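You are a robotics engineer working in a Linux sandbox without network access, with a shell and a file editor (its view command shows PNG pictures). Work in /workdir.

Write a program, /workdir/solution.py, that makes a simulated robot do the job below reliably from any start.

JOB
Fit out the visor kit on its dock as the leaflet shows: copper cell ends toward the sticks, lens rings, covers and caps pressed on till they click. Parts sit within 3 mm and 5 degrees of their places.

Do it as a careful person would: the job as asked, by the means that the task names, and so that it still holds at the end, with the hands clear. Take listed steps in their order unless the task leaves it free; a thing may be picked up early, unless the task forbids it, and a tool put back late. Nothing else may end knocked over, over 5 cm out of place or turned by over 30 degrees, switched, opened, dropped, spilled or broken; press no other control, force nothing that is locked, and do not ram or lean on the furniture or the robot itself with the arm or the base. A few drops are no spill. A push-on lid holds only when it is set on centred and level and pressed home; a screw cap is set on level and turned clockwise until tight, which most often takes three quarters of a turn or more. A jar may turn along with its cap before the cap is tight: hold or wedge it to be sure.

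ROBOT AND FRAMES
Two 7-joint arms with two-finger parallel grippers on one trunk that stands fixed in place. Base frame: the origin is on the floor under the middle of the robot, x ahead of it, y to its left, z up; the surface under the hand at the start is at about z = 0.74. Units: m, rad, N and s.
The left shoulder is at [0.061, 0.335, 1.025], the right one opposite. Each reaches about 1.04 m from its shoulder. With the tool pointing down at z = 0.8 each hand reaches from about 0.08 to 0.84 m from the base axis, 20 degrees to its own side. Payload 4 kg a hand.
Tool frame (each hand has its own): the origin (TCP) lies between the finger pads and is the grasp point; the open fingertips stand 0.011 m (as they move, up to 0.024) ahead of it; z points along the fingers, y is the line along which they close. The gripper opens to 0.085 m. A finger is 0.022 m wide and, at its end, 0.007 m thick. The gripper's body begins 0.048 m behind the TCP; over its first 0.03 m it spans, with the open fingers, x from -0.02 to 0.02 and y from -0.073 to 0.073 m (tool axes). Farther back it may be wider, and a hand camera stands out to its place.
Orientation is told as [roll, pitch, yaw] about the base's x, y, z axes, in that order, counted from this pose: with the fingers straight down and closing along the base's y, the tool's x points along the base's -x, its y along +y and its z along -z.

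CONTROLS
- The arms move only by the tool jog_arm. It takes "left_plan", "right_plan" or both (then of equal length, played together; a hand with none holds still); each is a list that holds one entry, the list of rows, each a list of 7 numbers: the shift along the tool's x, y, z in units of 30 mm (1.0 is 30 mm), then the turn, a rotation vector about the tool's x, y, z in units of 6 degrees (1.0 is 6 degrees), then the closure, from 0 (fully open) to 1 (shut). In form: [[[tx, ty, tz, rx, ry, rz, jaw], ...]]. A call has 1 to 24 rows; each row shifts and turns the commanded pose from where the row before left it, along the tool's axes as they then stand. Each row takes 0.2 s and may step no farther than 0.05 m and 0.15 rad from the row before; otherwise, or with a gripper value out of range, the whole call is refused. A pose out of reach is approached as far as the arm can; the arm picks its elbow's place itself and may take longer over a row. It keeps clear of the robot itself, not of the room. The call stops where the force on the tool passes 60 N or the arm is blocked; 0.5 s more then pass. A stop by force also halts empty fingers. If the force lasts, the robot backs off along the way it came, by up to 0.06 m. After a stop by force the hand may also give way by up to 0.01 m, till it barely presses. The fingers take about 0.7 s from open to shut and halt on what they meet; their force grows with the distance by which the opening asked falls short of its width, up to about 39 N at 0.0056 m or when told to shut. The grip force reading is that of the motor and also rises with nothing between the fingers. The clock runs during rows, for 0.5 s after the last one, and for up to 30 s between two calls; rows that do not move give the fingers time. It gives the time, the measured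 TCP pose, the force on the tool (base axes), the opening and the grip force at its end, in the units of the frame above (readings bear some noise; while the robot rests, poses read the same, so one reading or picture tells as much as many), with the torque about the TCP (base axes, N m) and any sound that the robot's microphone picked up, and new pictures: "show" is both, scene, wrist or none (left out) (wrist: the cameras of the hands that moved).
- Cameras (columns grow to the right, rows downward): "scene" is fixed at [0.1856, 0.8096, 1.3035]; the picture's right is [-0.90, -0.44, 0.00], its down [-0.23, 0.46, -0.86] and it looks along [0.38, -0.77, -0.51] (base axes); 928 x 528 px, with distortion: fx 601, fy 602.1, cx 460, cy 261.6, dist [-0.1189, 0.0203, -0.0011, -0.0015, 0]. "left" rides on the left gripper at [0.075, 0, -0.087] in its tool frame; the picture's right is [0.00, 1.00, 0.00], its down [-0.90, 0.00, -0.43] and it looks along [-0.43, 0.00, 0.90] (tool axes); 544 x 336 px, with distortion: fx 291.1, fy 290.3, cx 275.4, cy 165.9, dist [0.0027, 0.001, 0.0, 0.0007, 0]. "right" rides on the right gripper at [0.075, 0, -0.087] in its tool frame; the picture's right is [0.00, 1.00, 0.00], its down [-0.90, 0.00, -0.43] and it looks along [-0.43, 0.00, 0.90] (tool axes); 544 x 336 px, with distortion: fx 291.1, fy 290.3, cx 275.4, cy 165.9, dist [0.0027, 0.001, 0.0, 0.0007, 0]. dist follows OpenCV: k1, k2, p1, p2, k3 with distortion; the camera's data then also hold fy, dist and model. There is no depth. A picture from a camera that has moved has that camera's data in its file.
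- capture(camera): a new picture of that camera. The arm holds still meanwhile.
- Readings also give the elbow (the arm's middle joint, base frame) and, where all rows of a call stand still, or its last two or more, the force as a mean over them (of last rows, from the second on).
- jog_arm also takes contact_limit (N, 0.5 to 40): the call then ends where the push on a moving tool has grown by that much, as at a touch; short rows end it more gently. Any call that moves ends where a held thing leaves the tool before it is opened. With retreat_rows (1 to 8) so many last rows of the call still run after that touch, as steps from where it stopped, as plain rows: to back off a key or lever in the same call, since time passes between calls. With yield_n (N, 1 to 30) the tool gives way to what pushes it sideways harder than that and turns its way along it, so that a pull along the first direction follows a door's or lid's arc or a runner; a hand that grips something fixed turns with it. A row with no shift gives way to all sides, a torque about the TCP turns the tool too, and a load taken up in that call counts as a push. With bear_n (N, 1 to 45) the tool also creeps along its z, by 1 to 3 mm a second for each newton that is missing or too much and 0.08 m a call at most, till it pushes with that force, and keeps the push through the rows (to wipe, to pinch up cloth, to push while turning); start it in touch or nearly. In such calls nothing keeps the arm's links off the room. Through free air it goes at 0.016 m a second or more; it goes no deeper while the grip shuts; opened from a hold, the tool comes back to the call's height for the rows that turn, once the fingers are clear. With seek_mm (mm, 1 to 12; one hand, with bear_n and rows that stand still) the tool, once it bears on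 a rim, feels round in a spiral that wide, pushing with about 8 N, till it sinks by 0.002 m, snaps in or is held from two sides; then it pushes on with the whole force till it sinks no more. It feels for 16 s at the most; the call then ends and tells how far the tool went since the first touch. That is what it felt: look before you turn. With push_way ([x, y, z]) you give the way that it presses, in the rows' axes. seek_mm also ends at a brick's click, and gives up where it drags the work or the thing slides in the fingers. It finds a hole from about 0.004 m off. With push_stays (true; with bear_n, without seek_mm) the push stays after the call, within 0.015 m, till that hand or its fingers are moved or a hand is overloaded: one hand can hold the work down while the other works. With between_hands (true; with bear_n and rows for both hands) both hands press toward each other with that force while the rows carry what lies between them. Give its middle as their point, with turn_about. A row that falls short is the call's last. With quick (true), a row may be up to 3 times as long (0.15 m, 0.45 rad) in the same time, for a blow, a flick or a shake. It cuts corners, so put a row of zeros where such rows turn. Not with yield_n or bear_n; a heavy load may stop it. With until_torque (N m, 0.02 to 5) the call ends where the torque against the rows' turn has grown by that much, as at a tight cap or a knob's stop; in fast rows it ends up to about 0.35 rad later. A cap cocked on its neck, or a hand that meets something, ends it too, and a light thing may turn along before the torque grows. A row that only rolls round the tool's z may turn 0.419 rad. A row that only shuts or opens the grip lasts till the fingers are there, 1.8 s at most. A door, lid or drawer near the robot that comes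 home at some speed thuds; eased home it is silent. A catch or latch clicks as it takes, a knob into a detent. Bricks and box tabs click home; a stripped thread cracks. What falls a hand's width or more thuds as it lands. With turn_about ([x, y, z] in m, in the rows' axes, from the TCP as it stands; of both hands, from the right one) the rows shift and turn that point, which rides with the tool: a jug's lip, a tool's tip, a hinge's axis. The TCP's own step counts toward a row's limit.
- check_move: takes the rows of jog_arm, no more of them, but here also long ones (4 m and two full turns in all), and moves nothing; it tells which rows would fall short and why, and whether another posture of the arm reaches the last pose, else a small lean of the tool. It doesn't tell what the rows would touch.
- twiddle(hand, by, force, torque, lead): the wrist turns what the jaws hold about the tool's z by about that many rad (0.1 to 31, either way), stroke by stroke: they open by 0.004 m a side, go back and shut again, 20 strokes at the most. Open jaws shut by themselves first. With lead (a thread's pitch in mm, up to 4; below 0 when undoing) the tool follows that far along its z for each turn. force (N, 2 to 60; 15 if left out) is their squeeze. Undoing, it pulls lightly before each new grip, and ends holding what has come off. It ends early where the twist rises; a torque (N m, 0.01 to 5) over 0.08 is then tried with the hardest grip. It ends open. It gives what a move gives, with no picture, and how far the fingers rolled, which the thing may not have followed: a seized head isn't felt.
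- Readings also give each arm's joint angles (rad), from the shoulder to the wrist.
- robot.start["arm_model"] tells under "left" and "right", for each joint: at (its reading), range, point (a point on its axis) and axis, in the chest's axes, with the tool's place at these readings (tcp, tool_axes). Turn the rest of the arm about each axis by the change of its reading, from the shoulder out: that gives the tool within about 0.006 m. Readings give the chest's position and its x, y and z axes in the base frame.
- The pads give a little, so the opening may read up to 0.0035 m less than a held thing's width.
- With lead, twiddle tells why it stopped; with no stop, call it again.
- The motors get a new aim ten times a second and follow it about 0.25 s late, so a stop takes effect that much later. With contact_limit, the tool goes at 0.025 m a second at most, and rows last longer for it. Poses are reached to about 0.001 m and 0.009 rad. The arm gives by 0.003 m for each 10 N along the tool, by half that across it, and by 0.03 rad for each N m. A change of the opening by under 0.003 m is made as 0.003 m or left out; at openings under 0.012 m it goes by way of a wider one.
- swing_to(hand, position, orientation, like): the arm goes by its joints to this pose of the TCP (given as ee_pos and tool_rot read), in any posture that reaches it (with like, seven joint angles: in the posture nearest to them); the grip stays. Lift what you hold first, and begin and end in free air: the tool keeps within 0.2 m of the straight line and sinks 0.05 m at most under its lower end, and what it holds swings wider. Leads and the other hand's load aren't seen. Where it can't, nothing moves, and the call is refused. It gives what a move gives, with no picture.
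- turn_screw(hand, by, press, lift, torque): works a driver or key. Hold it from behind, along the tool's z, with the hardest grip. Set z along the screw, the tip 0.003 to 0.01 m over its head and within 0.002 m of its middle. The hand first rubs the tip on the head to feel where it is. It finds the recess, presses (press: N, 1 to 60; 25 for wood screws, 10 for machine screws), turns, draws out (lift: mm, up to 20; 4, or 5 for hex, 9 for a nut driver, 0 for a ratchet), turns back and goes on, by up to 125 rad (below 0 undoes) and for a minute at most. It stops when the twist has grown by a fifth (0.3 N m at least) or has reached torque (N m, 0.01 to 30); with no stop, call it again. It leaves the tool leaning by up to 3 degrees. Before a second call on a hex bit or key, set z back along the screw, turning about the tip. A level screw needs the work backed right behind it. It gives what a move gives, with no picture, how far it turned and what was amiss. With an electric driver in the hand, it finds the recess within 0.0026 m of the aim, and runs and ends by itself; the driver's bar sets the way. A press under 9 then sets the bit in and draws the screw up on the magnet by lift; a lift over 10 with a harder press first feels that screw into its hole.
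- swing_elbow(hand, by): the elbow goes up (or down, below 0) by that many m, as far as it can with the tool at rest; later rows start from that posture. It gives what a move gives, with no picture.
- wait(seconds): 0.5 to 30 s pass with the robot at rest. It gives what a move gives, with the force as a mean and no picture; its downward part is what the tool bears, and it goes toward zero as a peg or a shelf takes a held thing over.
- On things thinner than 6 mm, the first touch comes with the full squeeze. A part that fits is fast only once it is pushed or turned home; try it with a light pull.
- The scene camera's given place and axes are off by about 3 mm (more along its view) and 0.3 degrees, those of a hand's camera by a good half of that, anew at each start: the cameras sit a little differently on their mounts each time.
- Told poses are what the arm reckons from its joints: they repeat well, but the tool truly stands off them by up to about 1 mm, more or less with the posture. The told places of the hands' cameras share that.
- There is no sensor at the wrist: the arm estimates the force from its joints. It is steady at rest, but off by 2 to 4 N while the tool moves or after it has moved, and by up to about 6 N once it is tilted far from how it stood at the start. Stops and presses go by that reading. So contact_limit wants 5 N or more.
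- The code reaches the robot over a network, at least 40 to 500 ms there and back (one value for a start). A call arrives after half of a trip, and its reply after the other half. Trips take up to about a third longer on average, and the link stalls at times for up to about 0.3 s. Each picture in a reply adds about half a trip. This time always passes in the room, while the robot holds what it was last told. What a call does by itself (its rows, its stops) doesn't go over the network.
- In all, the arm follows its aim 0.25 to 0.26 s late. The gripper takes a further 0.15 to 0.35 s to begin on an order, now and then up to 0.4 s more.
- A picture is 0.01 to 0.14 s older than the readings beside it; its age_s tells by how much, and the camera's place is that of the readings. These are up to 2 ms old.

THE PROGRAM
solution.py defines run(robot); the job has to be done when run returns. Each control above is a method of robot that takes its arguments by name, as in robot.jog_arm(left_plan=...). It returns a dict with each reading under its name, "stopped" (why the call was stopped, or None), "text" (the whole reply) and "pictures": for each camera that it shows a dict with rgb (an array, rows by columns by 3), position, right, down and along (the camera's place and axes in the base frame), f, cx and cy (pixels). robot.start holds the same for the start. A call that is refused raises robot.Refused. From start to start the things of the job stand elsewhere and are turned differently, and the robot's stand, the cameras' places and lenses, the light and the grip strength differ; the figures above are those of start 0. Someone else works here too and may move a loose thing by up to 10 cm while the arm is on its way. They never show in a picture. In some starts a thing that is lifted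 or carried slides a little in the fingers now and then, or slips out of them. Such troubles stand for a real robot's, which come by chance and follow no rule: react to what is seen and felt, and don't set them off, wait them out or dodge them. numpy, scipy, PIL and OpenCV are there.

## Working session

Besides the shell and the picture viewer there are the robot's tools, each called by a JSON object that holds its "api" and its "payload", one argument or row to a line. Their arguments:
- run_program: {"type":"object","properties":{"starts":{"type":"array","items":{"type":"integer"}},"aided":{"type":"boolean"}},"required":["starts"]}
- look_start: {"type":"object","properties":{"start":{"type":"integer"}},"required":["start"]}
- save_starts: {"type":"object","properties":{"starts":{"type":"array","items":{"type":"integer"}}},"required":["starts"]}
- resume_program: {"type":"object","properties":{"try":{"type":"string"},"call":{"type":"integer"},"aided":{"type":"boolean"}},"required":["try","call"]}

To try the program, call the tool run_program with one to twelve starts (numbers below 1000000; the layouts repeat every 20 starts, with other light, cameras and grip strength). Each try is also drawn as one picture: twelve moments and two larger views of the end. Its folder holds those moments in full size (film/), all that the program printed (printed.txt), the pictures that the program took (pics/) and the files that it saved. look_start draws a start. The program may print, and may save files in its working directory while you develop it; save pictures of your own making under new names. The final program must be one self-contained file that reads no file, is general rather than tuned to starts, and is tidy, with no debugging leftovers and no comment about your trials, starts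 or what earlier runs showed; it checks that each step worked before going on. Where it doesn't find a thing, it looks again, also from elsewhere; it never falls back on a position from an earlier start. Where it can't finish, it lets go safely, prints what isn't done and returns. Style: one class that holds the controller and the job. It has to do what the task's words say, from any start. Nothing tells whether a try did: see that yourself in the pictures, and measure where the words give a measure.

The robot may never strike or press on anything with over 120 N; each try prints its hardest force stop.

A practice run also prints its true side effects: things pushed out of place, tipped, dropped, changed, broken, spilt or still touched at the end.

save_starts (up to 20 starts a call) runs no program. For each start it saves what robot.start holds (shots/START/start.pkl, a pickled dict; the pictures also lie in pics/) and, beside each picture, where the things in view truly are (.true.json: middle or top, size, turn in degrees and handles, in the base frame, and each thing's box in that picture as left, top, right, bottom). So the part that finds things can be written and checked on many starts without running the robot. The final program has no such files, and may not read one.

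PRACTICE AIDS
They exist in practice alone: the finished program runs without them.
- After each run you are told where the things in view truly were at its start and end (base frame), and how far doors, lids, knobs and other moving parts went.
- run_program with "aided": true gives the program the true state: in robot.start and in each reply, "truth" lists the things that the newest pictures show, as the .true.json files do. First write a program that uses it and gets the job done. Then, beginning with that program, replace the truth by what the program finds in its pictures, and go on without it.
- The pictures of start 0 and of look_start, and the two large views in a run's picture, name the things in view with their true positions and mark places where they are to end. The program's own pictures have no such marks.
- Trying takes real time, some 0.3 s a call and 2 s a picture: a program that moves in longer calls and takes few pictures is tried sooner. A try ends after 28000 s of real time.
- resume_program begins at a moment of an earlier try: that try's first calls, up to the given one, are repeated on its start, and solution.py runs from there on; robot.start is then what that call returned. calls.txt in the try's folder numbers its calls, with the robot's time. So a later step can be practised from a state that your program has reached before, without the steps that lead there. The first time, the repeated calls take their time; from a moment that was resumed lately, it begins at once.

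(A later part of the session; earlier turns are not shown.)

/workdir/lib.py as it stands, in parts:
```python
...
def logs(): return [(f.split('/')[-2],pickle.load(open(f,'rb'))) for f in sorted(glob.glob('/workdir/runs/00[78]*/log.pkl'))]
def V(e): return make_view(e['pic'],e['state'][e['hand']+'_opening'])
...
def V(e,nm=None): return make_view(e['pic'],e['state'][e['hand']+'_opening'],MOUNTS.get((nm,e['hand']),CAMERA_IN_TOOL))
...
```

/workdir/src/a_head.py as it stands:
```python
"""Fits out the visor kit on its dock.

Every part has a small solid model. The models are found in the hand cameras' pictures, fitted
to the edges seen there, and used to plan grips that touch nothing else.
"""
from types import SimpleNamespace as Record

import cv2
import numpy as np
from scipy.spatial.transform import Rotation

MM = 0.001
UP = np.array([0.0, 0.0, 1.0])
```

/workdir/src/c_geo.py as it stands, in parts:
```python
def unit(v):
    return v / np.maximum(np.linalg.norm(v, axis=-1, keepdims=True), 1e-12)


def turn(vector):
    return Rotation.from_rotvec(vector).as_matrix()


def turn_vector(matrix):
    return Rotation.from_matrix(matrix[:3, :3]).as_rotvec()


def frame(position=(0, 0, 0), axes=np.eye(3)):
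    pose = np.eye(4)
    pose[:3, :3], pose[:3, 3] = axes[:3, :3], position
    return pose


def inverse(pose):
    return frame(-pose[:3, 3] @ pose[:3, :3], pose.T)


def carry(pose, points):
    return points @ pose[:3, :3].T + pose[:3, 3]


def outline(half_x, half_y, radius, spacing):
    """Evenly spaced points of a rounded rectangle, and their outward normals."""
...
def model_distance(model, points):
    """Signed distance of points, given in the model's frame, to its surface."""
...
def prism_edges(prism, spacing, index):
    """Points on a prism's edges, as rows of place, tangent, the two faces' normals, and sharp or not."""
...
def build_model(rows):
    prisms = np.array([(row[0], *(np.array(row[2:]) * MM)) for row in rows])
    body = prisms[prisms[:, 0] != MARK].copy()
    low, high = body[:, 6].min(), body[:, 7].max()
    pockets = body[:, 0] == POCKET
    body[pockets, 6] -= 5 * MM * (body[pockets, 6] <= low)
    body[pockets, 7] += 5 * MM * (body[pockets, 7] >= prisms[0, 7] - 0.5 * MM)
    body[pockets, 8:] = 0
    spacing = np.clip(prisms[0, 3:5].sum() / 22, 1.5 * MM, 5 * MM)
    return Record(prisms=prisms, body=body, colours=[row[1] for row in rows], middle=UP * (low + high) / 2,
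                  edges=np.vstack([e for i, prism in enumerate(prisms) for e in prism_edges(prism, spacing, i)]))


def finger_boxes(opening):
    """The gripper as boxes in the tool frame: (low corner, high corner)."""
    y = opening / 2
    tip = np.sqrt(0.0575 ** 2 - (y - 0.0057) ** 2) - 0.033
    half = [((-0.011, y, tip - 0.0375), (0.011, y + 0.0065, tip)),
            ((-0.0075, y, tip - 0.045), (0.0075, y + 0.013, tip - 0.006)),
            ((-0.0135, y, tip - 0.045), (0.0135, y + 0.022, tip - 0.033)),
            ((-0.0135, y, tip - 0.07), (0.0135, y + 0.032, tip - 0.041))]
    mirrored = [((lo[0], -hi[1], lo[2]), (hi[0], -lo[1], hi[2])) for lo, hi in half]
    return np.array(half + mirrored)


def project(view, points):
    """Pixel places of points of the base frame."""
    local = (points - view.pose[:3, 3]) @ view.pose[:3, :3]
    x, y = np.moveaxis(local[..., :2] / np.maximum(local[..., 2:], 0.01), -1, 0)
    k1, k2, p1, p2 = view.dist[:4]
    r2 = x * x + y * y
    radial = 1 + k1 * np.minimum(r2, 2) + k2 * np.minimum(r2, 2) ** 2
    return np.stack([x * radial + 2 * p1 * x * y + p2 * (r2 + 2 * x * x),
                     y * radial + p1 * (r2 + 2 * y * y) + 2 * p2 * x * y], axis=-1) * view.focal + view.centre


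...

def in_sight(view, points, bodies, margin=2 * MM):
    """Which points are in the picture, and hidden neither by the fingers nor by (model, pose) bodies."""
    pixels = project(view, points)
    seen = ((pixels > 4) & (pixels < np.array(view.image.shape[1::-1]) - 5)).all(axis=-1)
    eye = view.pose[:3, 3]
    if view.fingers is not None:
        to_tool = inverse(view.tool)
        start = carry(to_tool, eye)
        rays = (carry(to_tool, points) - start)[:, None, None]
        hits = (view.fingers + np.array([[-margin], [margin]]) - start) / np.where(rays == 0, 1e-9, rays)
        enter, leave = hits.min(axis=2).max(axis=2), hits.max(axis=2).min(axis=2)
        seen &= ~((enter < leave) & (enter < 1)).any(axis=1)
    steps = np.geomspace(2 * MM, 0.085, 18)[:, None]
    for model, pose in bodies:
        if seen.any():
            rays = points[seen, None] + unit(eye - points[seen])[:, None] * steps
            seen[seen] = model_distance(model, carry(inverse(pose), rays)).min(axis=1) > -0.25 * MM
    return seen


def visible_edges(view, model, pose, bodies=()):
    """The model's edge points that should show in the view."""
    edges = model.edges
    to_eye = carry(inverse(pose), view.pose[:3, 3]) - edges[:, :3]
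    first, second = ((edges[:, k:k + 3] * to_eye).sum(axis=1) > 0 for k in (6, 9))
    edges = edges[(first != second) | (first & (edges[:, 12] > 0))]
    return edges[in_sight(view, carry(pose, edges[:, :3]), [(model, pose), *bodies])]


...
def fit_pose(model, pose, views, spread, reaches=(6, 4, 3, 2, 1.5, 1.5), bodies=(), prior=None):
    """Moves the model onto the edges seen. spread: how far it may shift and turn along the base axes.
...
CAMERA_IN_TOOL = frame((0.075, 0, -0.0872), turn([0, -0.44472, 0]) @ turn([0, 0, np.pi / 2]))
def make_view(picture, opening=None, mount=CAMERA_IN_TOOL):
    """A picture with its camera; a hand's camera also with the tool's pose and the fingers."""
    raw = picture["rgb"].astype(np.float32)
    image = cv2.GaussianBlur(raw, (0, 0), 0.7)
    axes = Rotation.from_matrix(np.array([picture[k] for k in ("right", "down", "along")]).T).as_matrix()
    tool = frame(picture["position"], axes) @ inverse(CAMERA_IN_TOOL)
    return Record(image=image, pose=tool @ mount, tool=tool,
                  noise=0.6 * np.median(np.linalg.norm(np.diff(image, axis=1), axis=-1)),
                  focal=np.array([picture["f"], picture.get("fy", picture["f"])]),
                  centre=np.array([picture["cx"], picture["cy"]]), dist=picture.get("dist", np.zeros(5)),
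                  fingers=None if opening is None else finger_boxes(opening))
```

View /workdir/v/a.png

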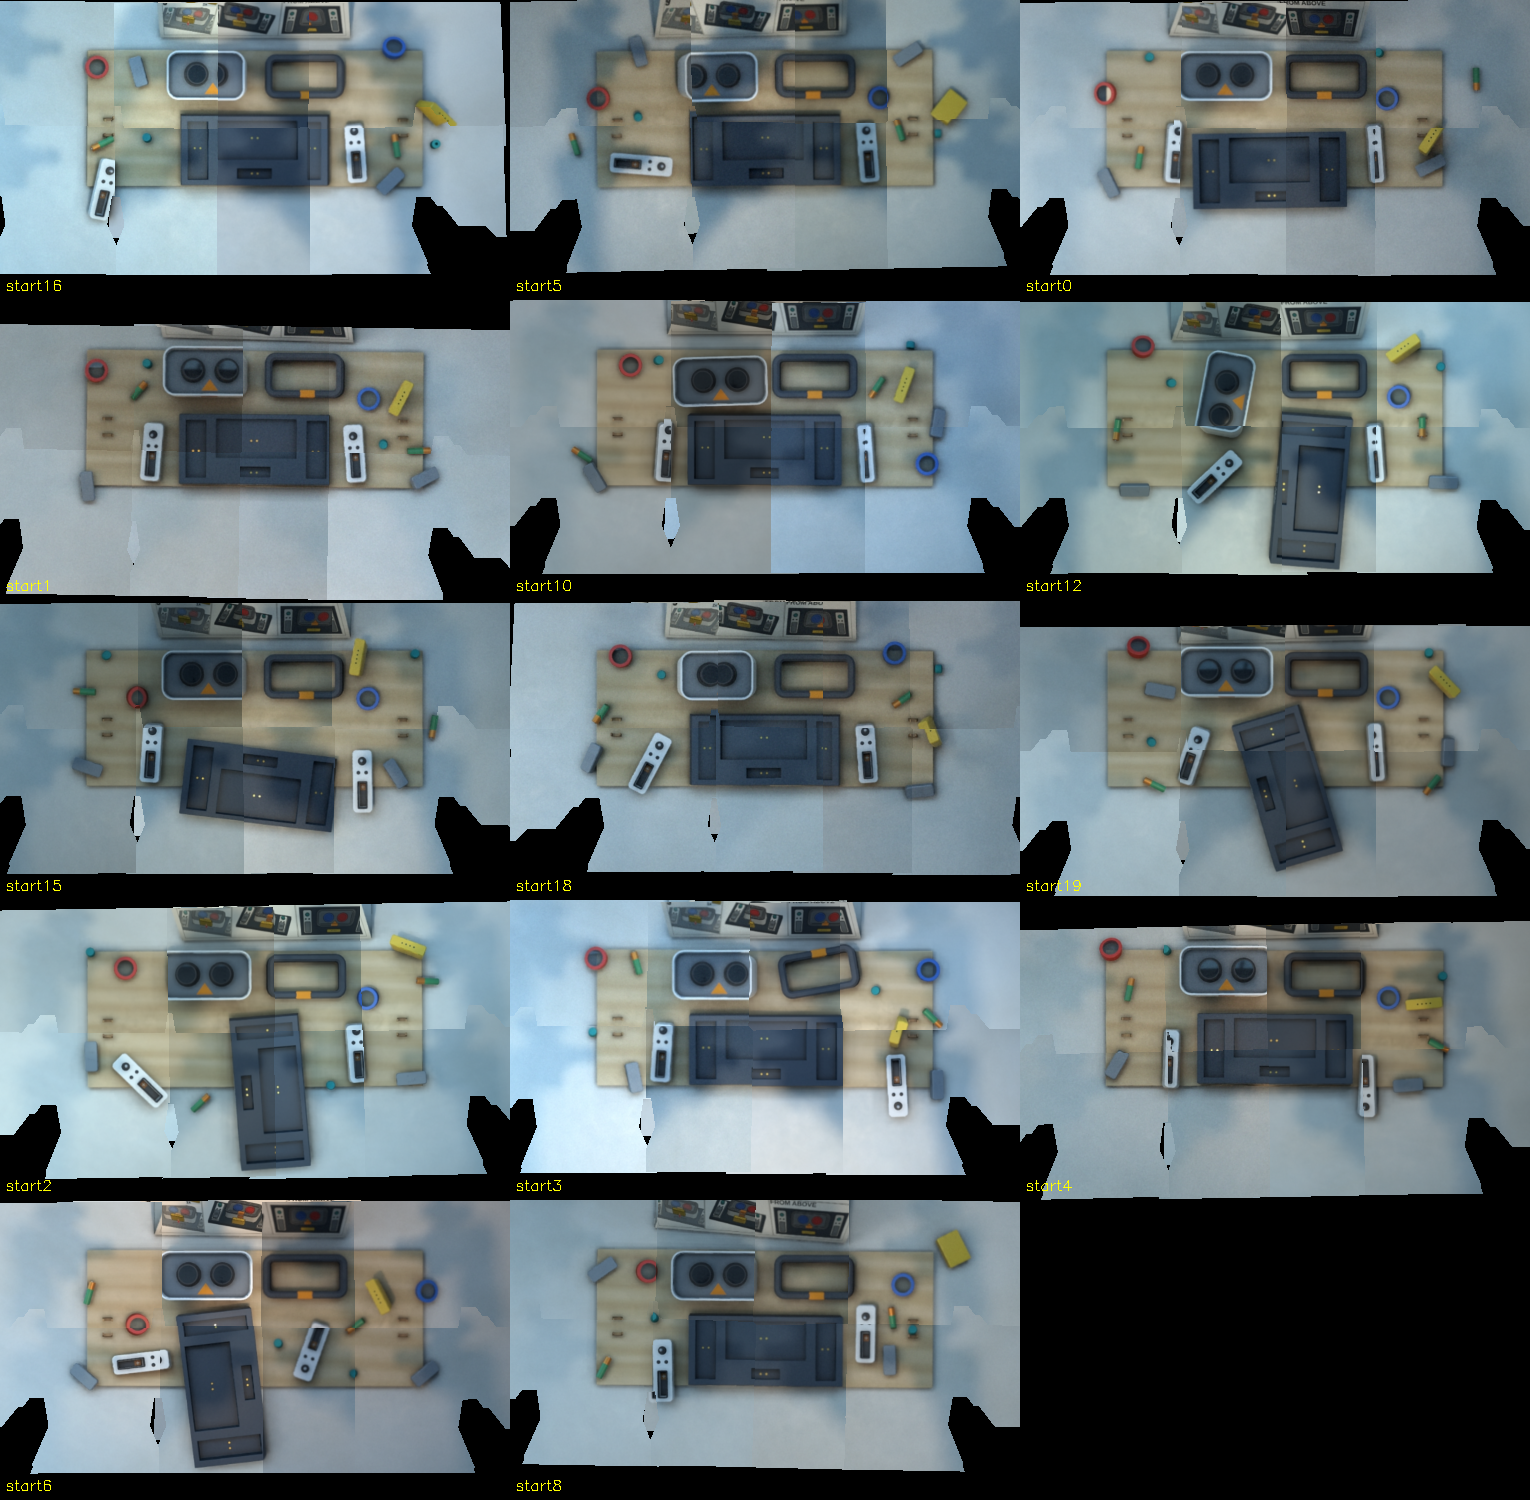

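```bash
cd /workdir; cat > src/b_models.py <<'EOF'
TABLE_TOP = 0.74
WIDE_OPEN = 0.0853
HANDS = {"left": 1, "right": -1}
POINTING_DOWN = np.diag([-1.0, 1.0, -1.0])

# A model is a list of upright prisms, in mm from the middle of the thing's foot: (role, colour,
# x, y, half width, half length, corner radius, bottom, top, chamfer below, chamfer above).
SOLID, POCKET, MARK = 1, -1, 0
BAYS = ((0, 22, 89.3, 47.1), (0, -53, 36, 11), (-130, 0, 21.2, 66.2), (130, 0, 21.2, 66.2))
PRISMS = {
    "board": [(SOLID, "wood", 0, 0, 370, 150, 0, 0, 9, 0, 0),
              *[(SOLID, "wood", x, y, 11, 3, 0, 9, 21, 0, 0) for x in (-325, 325) for y in (-6, -37)]],
    "dock": [(SOLID, "dark", 0, 0, 164.8, 78, 0, 1.3, 23, 0, 0),
             *[(POCKET, "dark", *bay, 0, 13, 23, 0, 0) for bay in BAYS],
             *[(MARK, "gold", x + d, y, 1.9, 1.9, 1.9, 13.8, 13.8, 0, 0) for x, y, _, _ in BAYS for d in (-6, 6)]],
    "visor": [(SOLID, "white", 0, 0, 88.1, 46.1, 22.5, 0, 54.3, 7, 0),
              (POCKET, "grey", 0, 0, 84.3, 42.4, 18.6, 45, 54.3, 0, 0),
              *[(SOLID, "dark", x, 2, 23.8, 23.8, 23.8, 46.4, 47, 0, 0) for x in (-32, 32)],
              *[(SOLID, "dark", x, 2, 20, 20, 20, 47, 56, 0, 0) for x in (-32, 32)]],
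    "pad": [(SOLID, "dark", 0, 0, 88, 46, 22.6, 8, 25.5, 0, 3.6),
            (SOLID, "dark", 0, 0, 83.3, 41.8, 17.2, 0, 8, 0, 0),
            (POCKET, "dark", 0, 0, 73.1, 31.2, 7.2, 0, 25.5, 0, 2.5),
            (MARK, "orange", 0, -38.4, 15, 7.4, 0, 25.2, 25.2, 0, 0)],
    "wand": [(SOLID, "white", 0, 0, 19.85, 64.8, 8.1, 0, 20.1, 3.8, 0.3),
             (SOLID, "dark", 0, -28, 10.6, 28.8, 4, 21, 25.6, 0, 2),
             (POCKET, "dark", 0, -28, 8.7, 26.7, 0, 7.5, 25.6, 0, 0),
             (MARK, "dark", 0, 42, 8.8, 8.8, 8.8, 20.9, 20.9, 0, 0),
             *[(MARK, "dark", x, 18, 3.8, 3.8, 3.8, 20.9, 20.9, 0, 0) for x in (-8, 8)],
             (SOLID, "grey", 0, 42, 2.9, 2.9, 2.9, 22, 30.5, 0, 0)],
    "cell": [(SOLID, "green", 0, 0, 6.8, 6.8, 6.8, 0, 32.7, 0, 0),
             (SOLID, "orange", 0, 0, 6.9, 6.9, 6.9, 32.7, 48.6, 0, 0)],
    "cover": [(SOLID, "grey", 0, 0, 13.9, 32, 5.2, 0, 11.9, 0, 1.2)],
    "cap": [(SOLID, "teal", 0, 0, 9.45, 9.45, 9.45, 0, 13.6, 0.7, 1.9),
            (POCKET, "teal", 0, 0, 3.6, 3.6, 3.6, 0, 10, 0, 0)],
    "ring": [(SOLID, "tint", 0, 0, 24.4, 24.4, 24.4, 0, 13.5, 0, 0.9),
             (POCKET, "glass", 0, 0, 17.3, 17.3, 17.3, 0, 13.5, 0, 0)],
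    "pack": [(SOLID, "yellow", 0, 0, 34.9, 10, 4.2, 0, 48.5, 3, 1.5),
             *[(MARK, "dark", x, 0, 1.3, 1.3, 1.3, 48.7, 48.7, 0, 0) for x in (-12, -4, 4, 12)]],
    "jaws": [(SOLID, "dark", 0, 18.6, 10.9, 30, 5.1, *z, 0.01, 0.01) for z in ((42.62, 49.27), (-49.27, -42.62))],
    "slab": [(SOLID, "grey", 0, 0, 2000, 2000, 0, -500, 0, 0, 0)],
    "leaflet": [(SOLID, "grey", 0, 40, 265, 40, 0, 0, 310, 0, 0)],
    "hand": [(SOLID, "dark", 20, 0, 90, 75, 40, -20, 450, 0, 0)],
}
ROUND = ("cell", "cap", "ring")

# Where a part is gripped as it normally lies, in mm: (x, y, height of the fingertips,
# direction of closing in degrees, width, how much that grip is disliked).
GRIPS = {
    "visor": [(x, 2, 48.3, 0, 40, 0) for x in (-32, 32)],
    "pad": [(0, -38.5, 12, 90, 15, 0), (0, 38.5, 12, 90, 15, 0), (80.5, 0, 11, 0, 15, 0.6), (-80.5, 0, 11, 0, 15, 0.6)],
    "wand": [(0, y, 12, 0, 40, abs(y) / 100) for y in (-10, -25, -38, -50)],
    "cell": [(0, y, 4.2, 0, 14, abs(y) / 25) for y in (0, -7, 7, -14, 14)],
    "cover": [(0, y, 2.5, 0, 28, abs(y) / 25) for y in (0, -7, 7, -14, 14)] + [(0, 0, 2.5, 90, 64, 1)],
    "cap": [(0, 0, 3, angle, 19, 0) for angle in range(0, 180, 15)],
    "ring": [(0, 0, 3, angle, 49, 0) for angle in range(0, 180, 15)],
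    "pack": [(x, 0, z, 90, 20, abs(x) / 30 + (z - 30) / 20) for x in (0, -12, 12) for z in (30, 37)]
            + [(0, 0, 28, 0, 70, 0.4)],
}

# The leaflet's steps: (part, the kind of thing that takes it, the seats on that in mm,
# how deep it goes in, whether it clicks).
STEPS = [
    ("visor", "dock", [(0, 22, 13)], 10, False),
    ("blue ring", "visor", [(-32, 2, 47)], 10, True),
    ("red ring", "visor", [(32, 2, 47)], 10, True),
    ("pad", "visor", [(0, 0, 46.3)], 10, False),
    ("wand", "dock", [(-130, 0, 13), (130, 0, 13)], 10, False),
    ("cell", "wand", [(0, -28, 14.5)], 18, False),
    ("cover", "wand", [(0, -28, 20)], 6, True),
    ("cap", "wand", [(0, 42, 21)], 10, True),
    ("pack", "dock", [(0, -53, 13)], 10, False),
]
EOF
python3 - <<'EOF'
s=open('/workdir/src/c_geo.py').read()
s=s.replace('''    return Record(prisms=prisms, body=body, colours=[row[1] for row in rows], middle=UP * (low + high) / 2,
                  edges=np.vstack([e for i, prism in enumerate(prisms) for e in prism_edges(prism, spacing, i)]))
''','''    spacing = max(spacing, prisms[0, 3] / 40)
    return Record(prisms=prisms, body=body, colours=[row[1] for row in rows], middle=UP * (low + high) / 2,
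                  half=np.r_[np.max(np.abs(body[:, 1:3]) + body[:, 3:5], axis=0), (high - low) / 2],
                  edges=np.vstack([e for i, prism in enumerate(prisms) for e in prism_edges(prism, spacing, i)]))


MODELS = {kind: build_model(rows) for kind, rows in PRISMS.items()}
''')
a=s.index('def finger_boxes');b=s.index('def project')
s=s[:a]+'''def distance_to(things, points, within=0.03):
    """Each point's distance to the nearest of the things, capped."""
    nearest = np.full(len(points), within)
    for thing in things:
        local = carry(inverse(thing.pose), points)
        near = (np.abs(local - thing.model.middle) < thing.model.half + within).all(axis=1)
        if near.any():
            nearest[near] = np.minimum(nearest[near], model_distance(thing.model, local[near]))
    return nearest


def fingertip(opening):
    """How far the fingertips stand ahead of the TCP."""
    return np.sqrt(0.0575 ** 2 - (opening / 2 - 0.0057) ** 2) - 0.0327


def finger_boxes(opening):
    """Both fingers as boxes in the tool frame, (low corner, high corner) each; the pads come first."""
    y, tip = opening / 2, fingertip(opening)
    return np.array([((-x, min(y * side, (y + out) * side), tip - top), (x, max(y * side, (y + out) * side), tip - end))
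                     for x, out, top, end in ((0.011, 0.0066, 0.0375, 0), (0.0075, 0.013, 0.045, 0.007),
                                              (0.0135, 0.022, 0.045, 0.034), (0.0135, 0.032, 0.07, 0.041))
                     for side in (1, -1)])


def wire_box(low, high, spacing):
    axes = [np.linspace(a, b, int(np.ceil((b - a) / spacing)) + 1) for a, b in zip(low, high)]
    points = np.stack(np.meshgrid(*axes), axis=-1).reshape(-1, 3)
    return points[((points == low) | (points == high)).sum(axis=1) >= 2]


@lru_cache(maxsize=None)
def hand_points(opening):
    """Points on the hand in the tool frame, and the room that each should be left."""
    boxes = finger_boxes(opening)
    rim = outline(0.011, 0.01875, 0.005, 0.004)[0] + (0, fingertip(opening) - 0.01875)
    pads = [np.insert(rim, 1, y, axis=1) for y in boxes[:2, :, 1].ravel()]
    links = [wire_box(*box, 0.006) for box in boxes[2:]]
    body = [wire_box(low, high, 0.012) for low, high in np.array([
        ((-20, -68, -100), (20, 68, -52)), ((58, -25, -122), (107, 25, -77)),
        ((-56, -38, -135), (58, 38, -75)), ((-45, -45, -300), (45, 45, -135))]) * MM]
    points = np.vstack(pads + links + body)
    return points, np.interp(points[:, 2], (-0.075, -0.04), (6 * MM, 0))


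def arm_angles(hand, tool):
    """The joint angles that give a tool pose with the elbow up; None if the arm would be strained."""
    side, upper, lower = HANDS[hand], 0.4208, 0.3144
    x, y, z = tool[:3, 3] - 0.3095 * tool[:3, 2] - (0.06, 0.33 * side, 1.025)
    bend = np.arccos(np.clip((x * x + y * y + z * z - upper ** 2 - lower ** 2) / (2 * upper * lower), -1, 1))
    lean = np.arctan2(np.hypot(x, y), z) - np.arctan2(lower * np.sin(bend), upper + lower * np.cos(bend))
    heading = np.arctan2(y, x)
    ch, sh, cf, sf = np.cos(heading), np.sin(heading), np.cos(lean + bend), np.sin(lean + bend)
    wrist = np.array([[ch * cf, sh * cf, -sf], [-sh, ch, 0], [ch * sf, sh * sf, cf]]) @ tool[:3, :3] * (-1, -1, 1)
    angles = np.array([-side * heading, lean, 0, bend, side * np.arctan2(wrist[1, 2], wrist[0, 2]),
                       np.arccos(np.clip(wrist[2, 2], -1, 1)), side * np.arctan2(wrist[2, 1], -wrist[2, 0])])
    within = (angles > (-2, -0.1, -1, 0.25, -1.9, 0.3, -2.75)) & (angles < (2, 2, 1, 2.38, 1.9, 1.92, 2.75))
    return angles if within.all() else None


def between(start, end, twist=None, stride=0.04):
    """Poses on the straight way from start to end, each within one row of the one before.

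    twist tells roughly how far, and so which way round, the tool is to roll."""
    change = start[:3, :3].T @ end[:3, :3]
    swing = unit(np.cross(UP, change[:, 2])) * np.arccos(np.clip(change[2, 2], -1, 1))
    roll = turn_vector(turn(-swing) @ change)[2]
    if twist is not None:
        roll += 2 * np.pi * round((twist - roll) / (2 * np.pi))
    shift = end[:3, 3] - start[:3, 3]
    count = int(max(np.linalg.norm(shift) / stride, np.hypot(roll, np.linalg.norm(swing)) / 0.135)) + 1
    return [frame(start[:3, 3] + t * shift, start[:3, :3] @ turn(swing * t) @ turn(UP * roll * t))
            for t in np.arange(1, count + 1) / count]


def shifted(pose, shift):
    return frame(pose[:3, 3] + shift, pose)


def tilt_of(axis):
    return np.arccos(np.clip(axis[2], -1, 1))


'''+s[b:]
s=s.replace("def in_sight(view, points, bodies, margin=2 * MM):","def in_sight(view, points, things, margin=1.2 * MM):").replace("nor by (model, pose) bodies","nor by the things")
s=s.replace('''    for model, pose in bodies:
        if seen.any():
            rays = points[seen, None] + unit(eye - points[seen])[:, None] * steps
            seen[seen] = model_distance(model, carry(inverse(pose), rays)).min(axis=1) > -0.25 * MM
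    return seen''','''    rays = points[seen, None] + unit(eye - points[seen])[:, None] * steps
    seen[seen] = distance_to(things, rays.reshape(-1, 3), 0.0).reshape(-1, len(steps)).min(axis=1) > -0.25 * MM
    return seen''').replace("np.geomspace(2 * MM, 0.085, 18)","np.geomspace(2 * MM, 0.13, 20)")
s=s.replace("[(model, pose), *bodies])]","[Record(model=model, pose=pose), *things])]").replace("bodies","things")
open('/workdir/src/c_geo.py','w').write(s)
s=open('/workdir/src/a_head.py').read()
s=s.replace("from types","from functools import lru_cache\nfrom itertools import product\nfrom types")
open('/workdir/src/a_head.py','w').write(s)
EOF
cat > src/d_parts.py <<'EOF'


def new_thing(name, pose=None):
    kind = name.split()[-1]
    return Record(name=name, kind=kind, model=MODELS[kind], pose=pose, seat=None)


def own_up(kind):
    """The part's own axis that points up once it is fitted."""
    return np.array([0.0, -1.0, 0.0]) if kind == "cell" else UP


def middle_of(thing, pose=None):
    return carry(thing.pose if pose is None else pose, thing.model.middle)


def unrolled(part, pose):
    """A round part on its side, rolled about its axis till its y points down."""
    if part.kind not in ROUND or abs(pose[2, 2]) > 0.707:
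        return pose
    across = unit(np.cross(pose[:3, 2], UP))
    return frame(pose[:3, 3], np.c_[across, np.cross(pose[:3, 2], across), pose[:3, 2]])


def resting_frame(part, pose):
    """The frame under the part's middle whose z is the part's axis nearest to the vertical."""
    k = np.abs(pose[2, :3]).argmax()
    up = np.eye(3)[k] * np.sign(pose[2, k])
    across = np.eye(3)[int(k == 0)]
    axes = np.c_[across, np.cross(up, across), up]
    return pose @ frame(part.model.middle - up * part.model.half[k], axes)


def is_upright(part):
    return (part.pose[:3, :3] @ own_up(part.kind))[2] > 0.707


def grips_on(part):
    """Ways to hold the part as it lies: (dislike, the tool's pose in the part's frame, width)."""
    rest = inverse(part.pose) @ resting_frame(part, part.pose)
    sites, pitches = GRIPS[part.kind], (0, 10, 20, 30, 40)
    if not is_upright(part):
        size = 2 * np.abs(rest[:3, :3].T @ part.model.half) / MM
        lying = np.abs(own_up(part.kind) @ rest[:3, :3])
        angles = range(0, 180, 15) if part.kind in ROUND and abs(rest[2, 2]) > 0.5 else (0, 90)
        sites = [(0, 0, max(2, size[2] - 18) + lift, angle, size[int(angle == 90)], lift / 4 - size[int(angle == 90)] / 100)
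                 for angle in angles for lift in (0, 2.5) if lying[int(angle == 90)] < 0.5 and size[int(angle == 90)] < 75]
        pitches = (10, 20, 27, 34, 42, 50, 56)
    for (x, y, floor, angle, width, dislike), flip, pitch in product(sites, (0, 180), {*pitches, *-np.array(pitches)}):
        lean = np.radians(pitch)
        axes = turn(UP * np.radians(angle + 90 + flip)) @ POINTING_DOWN @ turn([0, lean, 0])
        pinch = np.array([x, y, floor + 6 * abs(np.sin(lean)) + 6 * np.cos(lean) + 5]) * MM
        yield dislike, rest @ frame(pinch - axes[:, 2] * (fingertip(width * MM) - 0.011), axes), width * MM


def seated_poses(kind, place):
    """The poses, in its host's frame, that a part may take at a seat."""
    if kind == "cell":
        return [frame(np.array(place) * MM, turn([-np.pi / 2, 0, 0])) @ frame(-MODELS[kind].middle)]
    step = 15 if kind in ROUND else 180 if kind in ("cover", "pack") else 360
    return [frame(np.array(place) * MM, turn(UP * np.radians(angle))) for angle in range(0, 360, step)]


def seat_error(part, pose, seat):
    """How far a pose is from a seat: the shift in the host's frame, and the angle."""
    local = inverse(seat.host.pose) @ pose
    shift = middle_of(part, local) - middle_of(part, seat.poses[0])
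    if part.kind in ROUND:
        return shift, np.arccos(np.clip(local[:3, 2] @ seat.poses[0][:3, 2], -1, 1))
    return shift, min(np.linalg.norm(turn_vector(inverse(goal) @ local)) for goal in seat.poses)
EOF
cat > src/f_job.py <<'EOF'


class VisorKit:
    """The controller and the job."""

    def __init__(self, robot):
        self.robot = robot
        self.state = robot.start
        self.mount = {hand: CAMERA_IN_TOOL for hand in HANDS}
        self.bias = {hand: np.zeros(3) for hand in HANDS}
        self.tool = {hand: self.reading(hand) for hand in HANDS}
        self.jaws = {hand: WIDE_OPEN for hand in HANDS}
        self.hold = None
        self.clicks = 0
        self.board = new_thing("board")
        self.room = [new_thing("slab", frame(UP * TABLE_TOP))]
        self.dock = new_thing("dock")
        self.parts = [new_thing(name) for name, host, places, *_ in STEPS
                      for _ in range(len(places) * (2 if host == "wand" else 1))]
        self.seats = [Record(name=name, host=host, poses=seated_poses(name.split()[-1], place), depth=depth * MM,
                             clicks=clicks, part=None, done=False)
                      for name, kind, places, depth, clicks in STEPS
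                      for host in [self.dock, *self.parts] if host.kind == kind for place in places]

    # Moving

    def reading(self, hand):
        axes = Rotation.from_euler("xyz", self.state[f"{hand}_tool_rot"]).as_matrix() @ POINTING_DOWN
        return frame(np.array(self.state[f"{hand}_ee_pos"]) - self.bias[hand], axes)

    def call(self, hand, control, **arguments):
        self.state = control(**arguments)
        self.tool[hand] = self.reading(hand)
        self.clicks += "click" in str(self.state.get("sound", ""))
        return self.state["stopped"]

    def follow(self, hand, poses, **options):
        """Moves the tool through the poses; returns why it stopped early, or None."""
        closure = 1 - self.jaws[hand] / WIDE_OPEN
        steps = [inverse(a) @ b for a, b in zip([self.tool[hand], *poses], poses)]
        rows = [np.r_[step[:3, 3] / 0.03, turn_vector(step) / np.radians(6), closure].round(5).tolist() for step in steps]
        for first in range(0, len(rows), 24):
            stopped = self.call(hand, self.robot.jog_arm, **{f"{hand}_plan": [rows[first:first + 24]]}, **options)
            if stopped or "out of reach" in self.state["text"]:
                return stopped or "out of reach"
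        return None

    def line(self, hand, goal, stride=0.04, **options):
        return self.follow(hand, between(self.tool[hand], goal, stride=stride), **options)

    def set_jaws(self, hand, opening):
        self.jaws[hand] = min(opening, WIDE_OPEN)
        self.follow(hand, [self.tool[hand]])

    def obstacles(self, hand, but=None):
        other = next(name for name in HANDS if name != hand)
        idle = new_thing("hand", self.tool[other] @ frame(axes=turn([np.pi, 0, 0])))
        return [idle, *self.room, *self.things(but)]

    def things(self, *but):
        """Everything on the table whose place is known."""
        absent = [*but, self.hold and self.hold.part]
        return [thing for thing in (self.board, self.dock, *self.parts)
                if thing.pose is not None and not any(thing is other for other in absent)]

    def headroom(self, hand, poses):
        """The least room that the hand and its load have at the poses."""
        points, margins = hand_points(round(self.hold.width if self.hold else self.jaws[hand], 3))
        if self.hold:
            load = carry(self.hold.pose, self.hold.part.model.edges[::5, :3])
            points, margins = np.vstack([points, load]), np.r_[margins, np.zeros(len(load))]
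        swept = np.vstack([carry(pose, points) for pose in poses])
        return (distance_to(self.obstacles(hand), swept) - np.tile(margins, len(poses))).min()

    def crossing(self, hand, stops):
        """The poses of a way through the stops, or None if the arm can't follow it."""
        angles = [arm_angles(hand, stop) for stop in stops]
        if any(each is None for each in angles):
            return None
        poses = [stops[0]]
        for start, end, a, b in zip(stops, stops[1:], angles, angles[1:]):
            poses += between(start, end, HANDS[hand] * (b[6] - a[6]), 0.03)
        return poses if all(arm_angles(hand, pose) is not None for pose in poses) else None

    def travel(self, hand, goal):
        """Goes up, across and down to the goal, no higher than the things on the way require."""
        start = self.tool[hand]
        shoulder = np.array([0.06, 0.33 * HANDS[hand], 0])
        for room, pull, height in product((0.014, 0.006), (0, 0.15, 0.3), np.arange(0, 0.2, 0.02)):
            level = min(start[2, 3], goal[2, 3]) + height
            ends = [shifted(pose, UP * max(level - pose[2, 3], 0)) for pose in (start, goal)]
            inner = [shifted(pose, (shoulder - pose[:3, 3]) * (1, 1, 0) * pull) for pose in ends] if pull else []
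            across = self.crossing(hand, [ends[0], *inner, ends[1]])
            if across and self.headroom(hand, across) > room:
                rise = between(start, ends[0]) + ends[:1] if level > start[2, 3] + MM else []
                sink = ends[1:] + between(ends[1], goal) if level > goal[2, 3] + MM else []
                stopped = self.follow(hand, rise + across[1:] + sink)
                if stopped:
                    raise RuntimeError(f"the {hand} hand was stopped on its way: {stopped}")
                return
        raise RuntimeError(f"the {hand} hand has no free way")

    def rest_pose(self, hand):
        return frame((0.38, 0.36 * HANDS[hand], 0.98), turn(UP * np.pi) @ POINTING_DOWN)

    def swing(self, hand, goal):
        """Goes by the joints to the posture with the elbow up."""
        orientation = Rotation.from_matrix(goal[:3, :3] @ POINTING_DOWN).as_euler("xyz")
        self.call(hand, self.robot.swing_to, hand=hand, position=goal[:3, 3].tolist(), orientation=orientation.tolist(),
                  like=arm_angles(hand, goal).tolist())

    def park(self, hand):
        rest = self.rest_pose(hand)
        if np.linalg.norm(self.tool[hand][:3, 3] - rest[:3, 3]) > 0.01:
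            self.travel(hand, rest)

    def make_way(self, hand):
        self.park(next(name for name in HANDS if name != hand))

    # Looking

    def look(self, hand):
        picture = self.robot.capture(camera=hand)["pictures"][hand]
        view = make_view(picture, self.state[f"{hand}_opening"], self.mount[hand])
        self.bias[hand] += (self.reading(hand)[:3, 3] - view.tool[:3, 3]) / 2
        self.tool[hand] = view.tool
        return view

    def calibrate(self, hand, views):
        """Finds how the camera sits on the hand from where the open fingers show."""
        model = Record(**vars(MODELS["jaws"]))
        model.edges = model.edges[model.edges[:, 1] < 0.022]
        view = Record(**vars(views[0]))
        view.image, view.pose, view.fingers = np.mean([each.image for each in views], axis=0), CAMERA_IN_TOOL, None
        jaws = frame(axes=turn([-np.pi / 2, 0, 0]))
        spread = (0.002,) * 3 + (0.003,) * 3
        pose, share = max((fit_pose(model, shifted(jaws, np.array(guess) * MM), [view], spread, (8, 6, 4, 3, 2, 1.5), prior=jaws)
                           for guess in product((-3, 0, 3), repeat=3)), key=lambda fit: fit[1])
        self.note("calibrated", hand, (pose[:3, 3] / MM), share)  #DEV
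        if share > 0.5:
            self.mount[hand] = jaws @ inverse(pose) @ CAMERA_IN_TOOL
            for each in views:
                each.pose = each.tool @ self.mount[hand]

    def sweep(self, hand):
        """Pictures of this hand's half of the table."""
        self.make_way(hand)
        self.set_jaws(hand, WIDE_OPEN)
        axes = turn([0, -0.4, 0]) @ turn(UP * np.pi) @ POINTING_DOWN
        inner, outer = (0.1, 0.36) if hand == "left" else (-0.09, -0.31)
        views = []
        for x, y in ((0.52, inner), (0.72, inner), (0.72, outer), (0.52, outer)):
            self.travel(hand, frame(np.array([x, y, 1.1]) - axes @ CAMERA_IN_TOOL[:3, 3], axes))
            views.append(self.look(hand))
        return views

    def furnish(self):
        """Adds the leaflet behind the board and the wall on its right to what the hands keep off."""
        self.room += [new_thing("leaflet", self.board.pose @ frame((0, 0.162, 0), turn([-0.47, 0, 0]))),
                      new_thing("slab", self.board.pose @ frame((0.605, 0, 0), turn([0, -np.pi / 2, 0])))]

    def move_to_pose(self, thing, pose):
        """Notes a thing's new pose; what is seated on it goes along."""
        for part in self.parts:
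            if part.seat and part.seat.host is thing and part.pose is not None:
                self.move_to_pose(part, pose @ inverse(thing.pose) @ part.pose)
        thing.pose = pose

    def support(self, point):
        """The height of the board or the table under a point."""
        local = np.abs(carry(inverse(self.board.pose), point))
        return self.board.pose[2, 3] + self.board.model.prisms[0, 7] * (local[:2] < self.board.model.half[:2]).all()

    def refine(self, part, pose, views, reaches=(8, 6, 4, 3, 2, 1.5, 1.5)):
        """Fits a loose part freely, and again as lying flat if it nearly does."""
        others = self.things(part)
        pose, share = fit_pose(part.model, pose, views, (0.005,) * 3 + (0.15,) * 3, reaches, others)
        pose = unrolled(part, pose)
        rest = resting_frame(part, pose)
        floor = self.support(rest[:3, 3])
        if tilt_of(rest[:3, 2]) < 0.0016 / part.model.half.max() and abs(rest[2, 3] - floor) < 2.5 * MM and part.kind != "dock":
            level = turn(np.cross(rest[:3, 2], UP))
            flat = frame((*rest[:2, 3], floor), level) @ frame(-rest[:3, 3]) @ pose
            pose, share = fit_pose(part.model, flat, views, (0.005, 0.005, 0.0003, 1e-4, 1e-4, 0.15), (3, 2, 1.5), others)
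        return unrolled(part, pose), share

    def lookout(self, hand, tool, height):
        """Two poses to look from: one off to the side, then one straight over the tool pose."""
        for lift in np.arange(height, 0.2, 0.015):
            over = shifted(tool, UP * lift)
            if self.headroom(hand, [over]) > 0.016:
                break
        inward = unit((np.array([0.06, 0.33 * HANDS[hand], 0]) - over[:3, 3]) * (1, 1, 0))
        sides = sorted((tool[:3, 1], -tool[:3, 1]), key=lambda side: -side @ inward)
        for lift, side in product((0.03, 0.06, 0.09), (*sides, inward)):
            aside = shifted(over, UP * lift + side * (1, 1, 0) * 0.055)
            if arm_angles(hand, aside) is not None and self.headroom(hand, [aside]) > 0.016:
                return [aside, over]
        return [over]

    def view_from(self, hand, poses):
        views = []
        for pose in poses:
            self.travel(hand, pose)
            views.append(self.look(hand))
        return views

    def refit_host(self, host, views):
        pose, share = fit_pose(host.model, host.pose, views, (0.002, 0.002, 0.001, 0.01, 0.01, 0.02),
                               (6, 4, 3, 2, 1.5, 1.5), self.in_the_way(host, views[-1]))
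        self.note("host", host.name, (middle_of(host, pose) - middle_of(host)) / MM, np.degrees(turn_vector(pose @ inverse(host.pose))), share)  #DEV
        self.move_to_pose(host, pose)
        return share

    def in_the_way(self, host, view):
        return self.things(host)

    def check_hold(self, hand, view):
        """Measures how the part sits between the fingers."""
        hold = self.hold
        near = Record(**vars(view))
        near.pose, near.tool = self.mount[hand], np.eye(4)
        spread = (0.002, 0.0003, 0.0006, 0.01, 0.02, 0.02)
        pose, share = fit_pose(hold.part.model, hold.pose, [near], spread, (8, 6, 4, 3, 2, 1.5, 1.5))
        self.note("hold", (middle_of(hold.part, pose) - middle_of(hold.part, hold.pose)) / MM, np.degrees(turn_vector(pose @ inverse(hold.pose))), share)  #DEV
        hold.pose = pose
        view.load = Record(model=hold.part.model, pose=view.tool @ pose)

    # Planning

    def effort(self, hand, tool, opening, obstacles):
        """How awkward it is to have the fingers there; infinite if they can't be."""
        lean = tilt_of(-tool[:3, 2])
        angles = [arm_angles(hand, shifted(tool, UP * lift)) for lift in (0, 0.12)]
        if lean > 1.05 or angles[0] is None or angles[1] is None:
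            return np.inf
        points, margins = hand_points(round(min(opening, WIDE_OPEN), 3))
        points = carry(tool, points)
        room = (distance_to(obstacles, points, 0.012) - margins).min()
        if room < 0.7 * MM:
            return np.inf
        side_room = (distance_to(obstacles, points + UP * 4 * MM, 0.012) - margins).min()
        strain = max(abs(angles[0][6]) - 2.3, 0) + 2 * max(0.5 - angles[1][3], 0)
        return 1.5 * lean + 0.2 * lean * np.sign(-tool[2, 0]) + strain + max(5 * MM - side_room, 0) / (2.5 * MM) + max(1.5 * MM - room, 0) / MM

    def plan(self, part, goals, hands=tuple(HANDS)):
        """The best hand and grip to bring the part to one of goals(grip), which yields (dislike, pose, seat)."""
        best, known = None, {}

        def effort(hand, tool, opening, obstacles):
            key = hand, opening, (tool.round(4) + 0.0).tobytes()
            if key not in known:
                known[key] = self.effort(hand, tool, opening, obstacles)
            return known[key]

        grips = sorted(grips_on(part), key=lambda grip: grip[0] + 3 * tilt_of(-(part.pose @ grip[1])[:3, 2]))
        for hand in hands:
            idle = next(name for name in HANDS if name != hand)
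            parked = new_thing("hand", self.rest_pose(idle) @ frame(axes=turn([np.pi, 0, 0])))
            around = [parked, *self.room, *self.things(part)]
            for dislike, grip, width in grips:
                tool = part.pose @ grip
                cost = dislike + 0.15 * np.linalg.norm(turn_vector(inverse(self.tool[hand]) @ tool))
                if best and cost + 1.3 * tilt_of(-tool[:3, 2]) >= best.cost:
                    continue
                pick, gap = min((effort(hand, tool, width + gap, [part, *around]) + extra, gap)
                                for gap, extra in ((0.014, 0), (0.008, 0.3), (0.005, 0.9)))
                if pick == np.inf:
                    continue
                for extra, goal, seat in goals(grip):
                    total = cost + pick + extra
                    end = goal @ grip
                    if best and total + 1.3 * tilt_of(-end[:3, 2]) >= best.cost:
                        continue
                    if part.kind == "cell" and seat:
                        end = shifted(end, UP * 0.015)
                    total += effort(hand, end, width + 0.006, around)
                    if total < (best.cost if best else np.inf):
                        best = Record(cost=total, hand=hand, grip=grip, width=width, gap=gap, goal=goal, seat=seat)
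        return best

    def seat_goals(self, seats):
        goals = [(0, seat.host.pose @ pose, seat) for seat in seats for pose in seat.poses]
        return lambda grip: goals

    def free_spots(self, part):
        """Level places near the robot with room for the part and the fingers, best first."""
        radius = np.linalg.norm(part.model.half[:2] if is_upright(part) else part.model.half)
        ring = outline(1, 1, 1, 0.3)[0]
        spots = []
        for x, y in product(np.arange(0.33 + radius, 0.8, 0.02), np.arange(-0.36, 0.37, 0.03)):
            floors = {self.support(np.r_[(x, y) + out * (radius + 0.012), 0]) for out in ring}
            floor = max(floors)
            around = np.vstack([np.insert((x, y) + ring * r, 2, floor + 0.007, axis=1)
                                for r in np.linspace(0, radius + 0.03, 6)])
            if len(floors) == 1 and distance_to(self.things(part), around).min() > 0.006:
                spots.append(np.array([x, y, floor]))
        spots.sort(key=lambda spot: np.hypot(spot[0] - 0.42, spot[1]) + 0.3 * np.linalg.norm(spot - middle_of(part)))
        chosen = []
        for spot in spots:
            if all(np.linalg.norm(spot - other) > 0.06 for other in chosen):
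                chosen.append(spot)
        return chosen[:8]

    def spot_goals(self, part, spot):
        """Poses of the part set down at a spot: level, and a quarter turn nearer to upright if it isn't."""
        rest = (inverse(resting_frame(part, part.pose)) @ part.pose)[:3, :3]
        up = rest @ own_up(part.kind)

        def goals(grip):
            for angle in (0,) if up[2] > 0.5 else (90, -90, *((72, -72) if part.kind == "cap" else ())):
                axes = turn(rest @ grip[:3, 1] * np.radians(angle)) @ rest
                if angle == 0 or (axes @ own_up(part.kind))[2] > up[2] + 0.6:
                    height = -((part.model.edges[:, :3] - part.model.middle) @ axes[2]).min()
                    for yaw in np.arange(12) * np.pi / 6:
                        yield angle % 90 > 0, frame(spot + UP * height, turn(UP * yaw) @ axes) @ frame(-part.model.middle), None
        return goals

    def next_move(self, part, seats, hands=tuple(HANDS)):
        """A plan straight to a seat if there is a good one, else by way of a free spot."""
        direct = self.plan(part, self.seat_goals(seats), hands) if is_upright(part) else None
        best, least = direct, direct.cost if direct else np.inf
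        for spot in self.free_spots(part) if least > 3.5 else ():
            plan = self.plan(part, self.spot_goals(part, spot), hands)
            if plan:
                there, part.pose = part.pose, plan.goal
                onward = self.plan(part, self.seat_goals(seats)) if is_upright(part) and is_upright(Record(kind=part.kind, pose=there)) else Record(cost=0)
                part.pose = there
                if onward:
                    return plan if plan.cost + onward.cost + 1 < least else best
        return best

    # Handling

    def pick_up(self, part, seats):
        """Looks at the part from close by and lifts it; returns the plan that it was gripped for."""
        plan = self.next_move(part, seats)
        for _ in range(4):
            if plan is None:
                raise RuntimeError(f"no grip on the {part.name}")
            hand, aimed = plan.hand, part.pose @ plan.grip
            self.note("plan", part.name, hand, plan.cost, plan.gap, bool(plan.seat), np.degrees(tilt_of(-aimed[:3, 2])))  #DEV
            self.make_way(hand)
            if self.jaws[hand] < WIDE_OPEN:
                self.set_jaws(hand, WIDE_OPEN)
            views = self.view_from(hand, self.lookout(hand, aimed, 0.05 + part.model.half.max() / 2))
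            self.relocate(part, views)
            plan = self.next_move(part, seats)
            if plan and plan.hand == hand:
                change = inverse(aimed) @ part.pose @ plan.grip
                if np.linalg.norm(change[:3, 3]) < 0.03 and np.linalg.norm(turn_vector(change)) < 0.6:
                    break
        tool = part.pose @ plan.grip
        up = unit(UP - tool[:3, 1] * tool[2, 1])
        self.set_jaws(hand, plan.width + plan.gap)
        self.line(hand, shifted(tool, up * 0.04))
        stopped = self.line(hand, tool, stride=0.005, contact_limit=8)
        if stopped:
            self.line(hand, shifted(self.tool[hand], up * 0.05))
            raise RuntimeError(f"the fingers met something at the {part.name}")
        self.set_jaws(hand, 0)
        opening = self.state[f"{hand}_opening"]
        self.note("gripped", opening, self.state[f"{hand}_contact_force"], (self.tool[hand][:3, 3] - tool[:3, 3]) / MM)  #DEV
        if not -0.004 < opening - plan.width < 0.002:
            self.set_jaws(hand, plan.width + plan.gap)
            self.line(hand, shifted(self.tool[hand], up * 0.05))
            raise RuntimeError(f"the fingers missed the {part.name}")
        self.hold = Record(hand=hand, part=part, pose=inverse(plan.grip), width=plan.width)
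        self.line(hand, shifted(self.tool[hand], up * 0.025), stride=0.01)
        return plan

    def let_go(self, hand, up):
        hold = self.hold
        hold.part.pose = self.tool[hand] @ hold.pose
        self.hold = None
        self.set_jaws(hand, hold.width + 0.006)
        self.line(hand, shifted(self.tool[hand], up * 0.04), stride=0.015)

    def set_down(self, plan):
        hand = plan.hand
        tool = plan.goal @ plan.grip
        self.view_from(hand, self.lookout(hand, tool, 0.02)[-1:])
        self.line(hand, shifted(tool, -UP * 2 * MM), stride=0.004, contact_limit=6)
        self.let_go(hand, UP)

    def insert(self, plan):
        hand, seat, hold = plan.hand, plan.seat, self.hold
        part = hold.part
        local = inverse(seat.host.pose) @ plan.goal
        views = self.view_from(hand, self.lookout(hand, plan.goal @ plan.grip, seat.depth + 0.03))
        for view in views:
            self.check_hold(hand, view)
        self.refit_host(seat.host, views)
        up = seat.host.pose[:3, 2]
        self.line(hand, shifted(seat.host.pose @ local @ inverse(hold.pose), up * (seat.depth + 0.008)), stride=0.02)
        views.append(self.look(hand))
        self.check_hold(hand, views[-1])
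        self.refit_host(seat.host, views)
        tool = seat.host.pose @ local @ inverse(hold.pose)
        self.line(hand, shifted(tool, up * (seat.depth + 0.004)))
        self.report(hand, tool, "above")  #DEV
        self.line(hand, shifted(tool, -up * 0.002), stride=0.002, contact_limit=8)
        self.report(hand, tool, "touch")  #DEV
        if seat.clicks:
            way = (-up @ self.tool[hand][:3, :3]).round(4).tolist()
            for force in (15, 25, 35, 45):
                self.follow(hand, [self.tool[hand]] * 10, bear_n=force, push_way=way)
                self.report(hand, tool, f"press{force}")  #DEV
                if "click" in self.state["text"]:
                    break
        self.let_go(hand, up)
        self.report(hand, tool, "left")  #DEV
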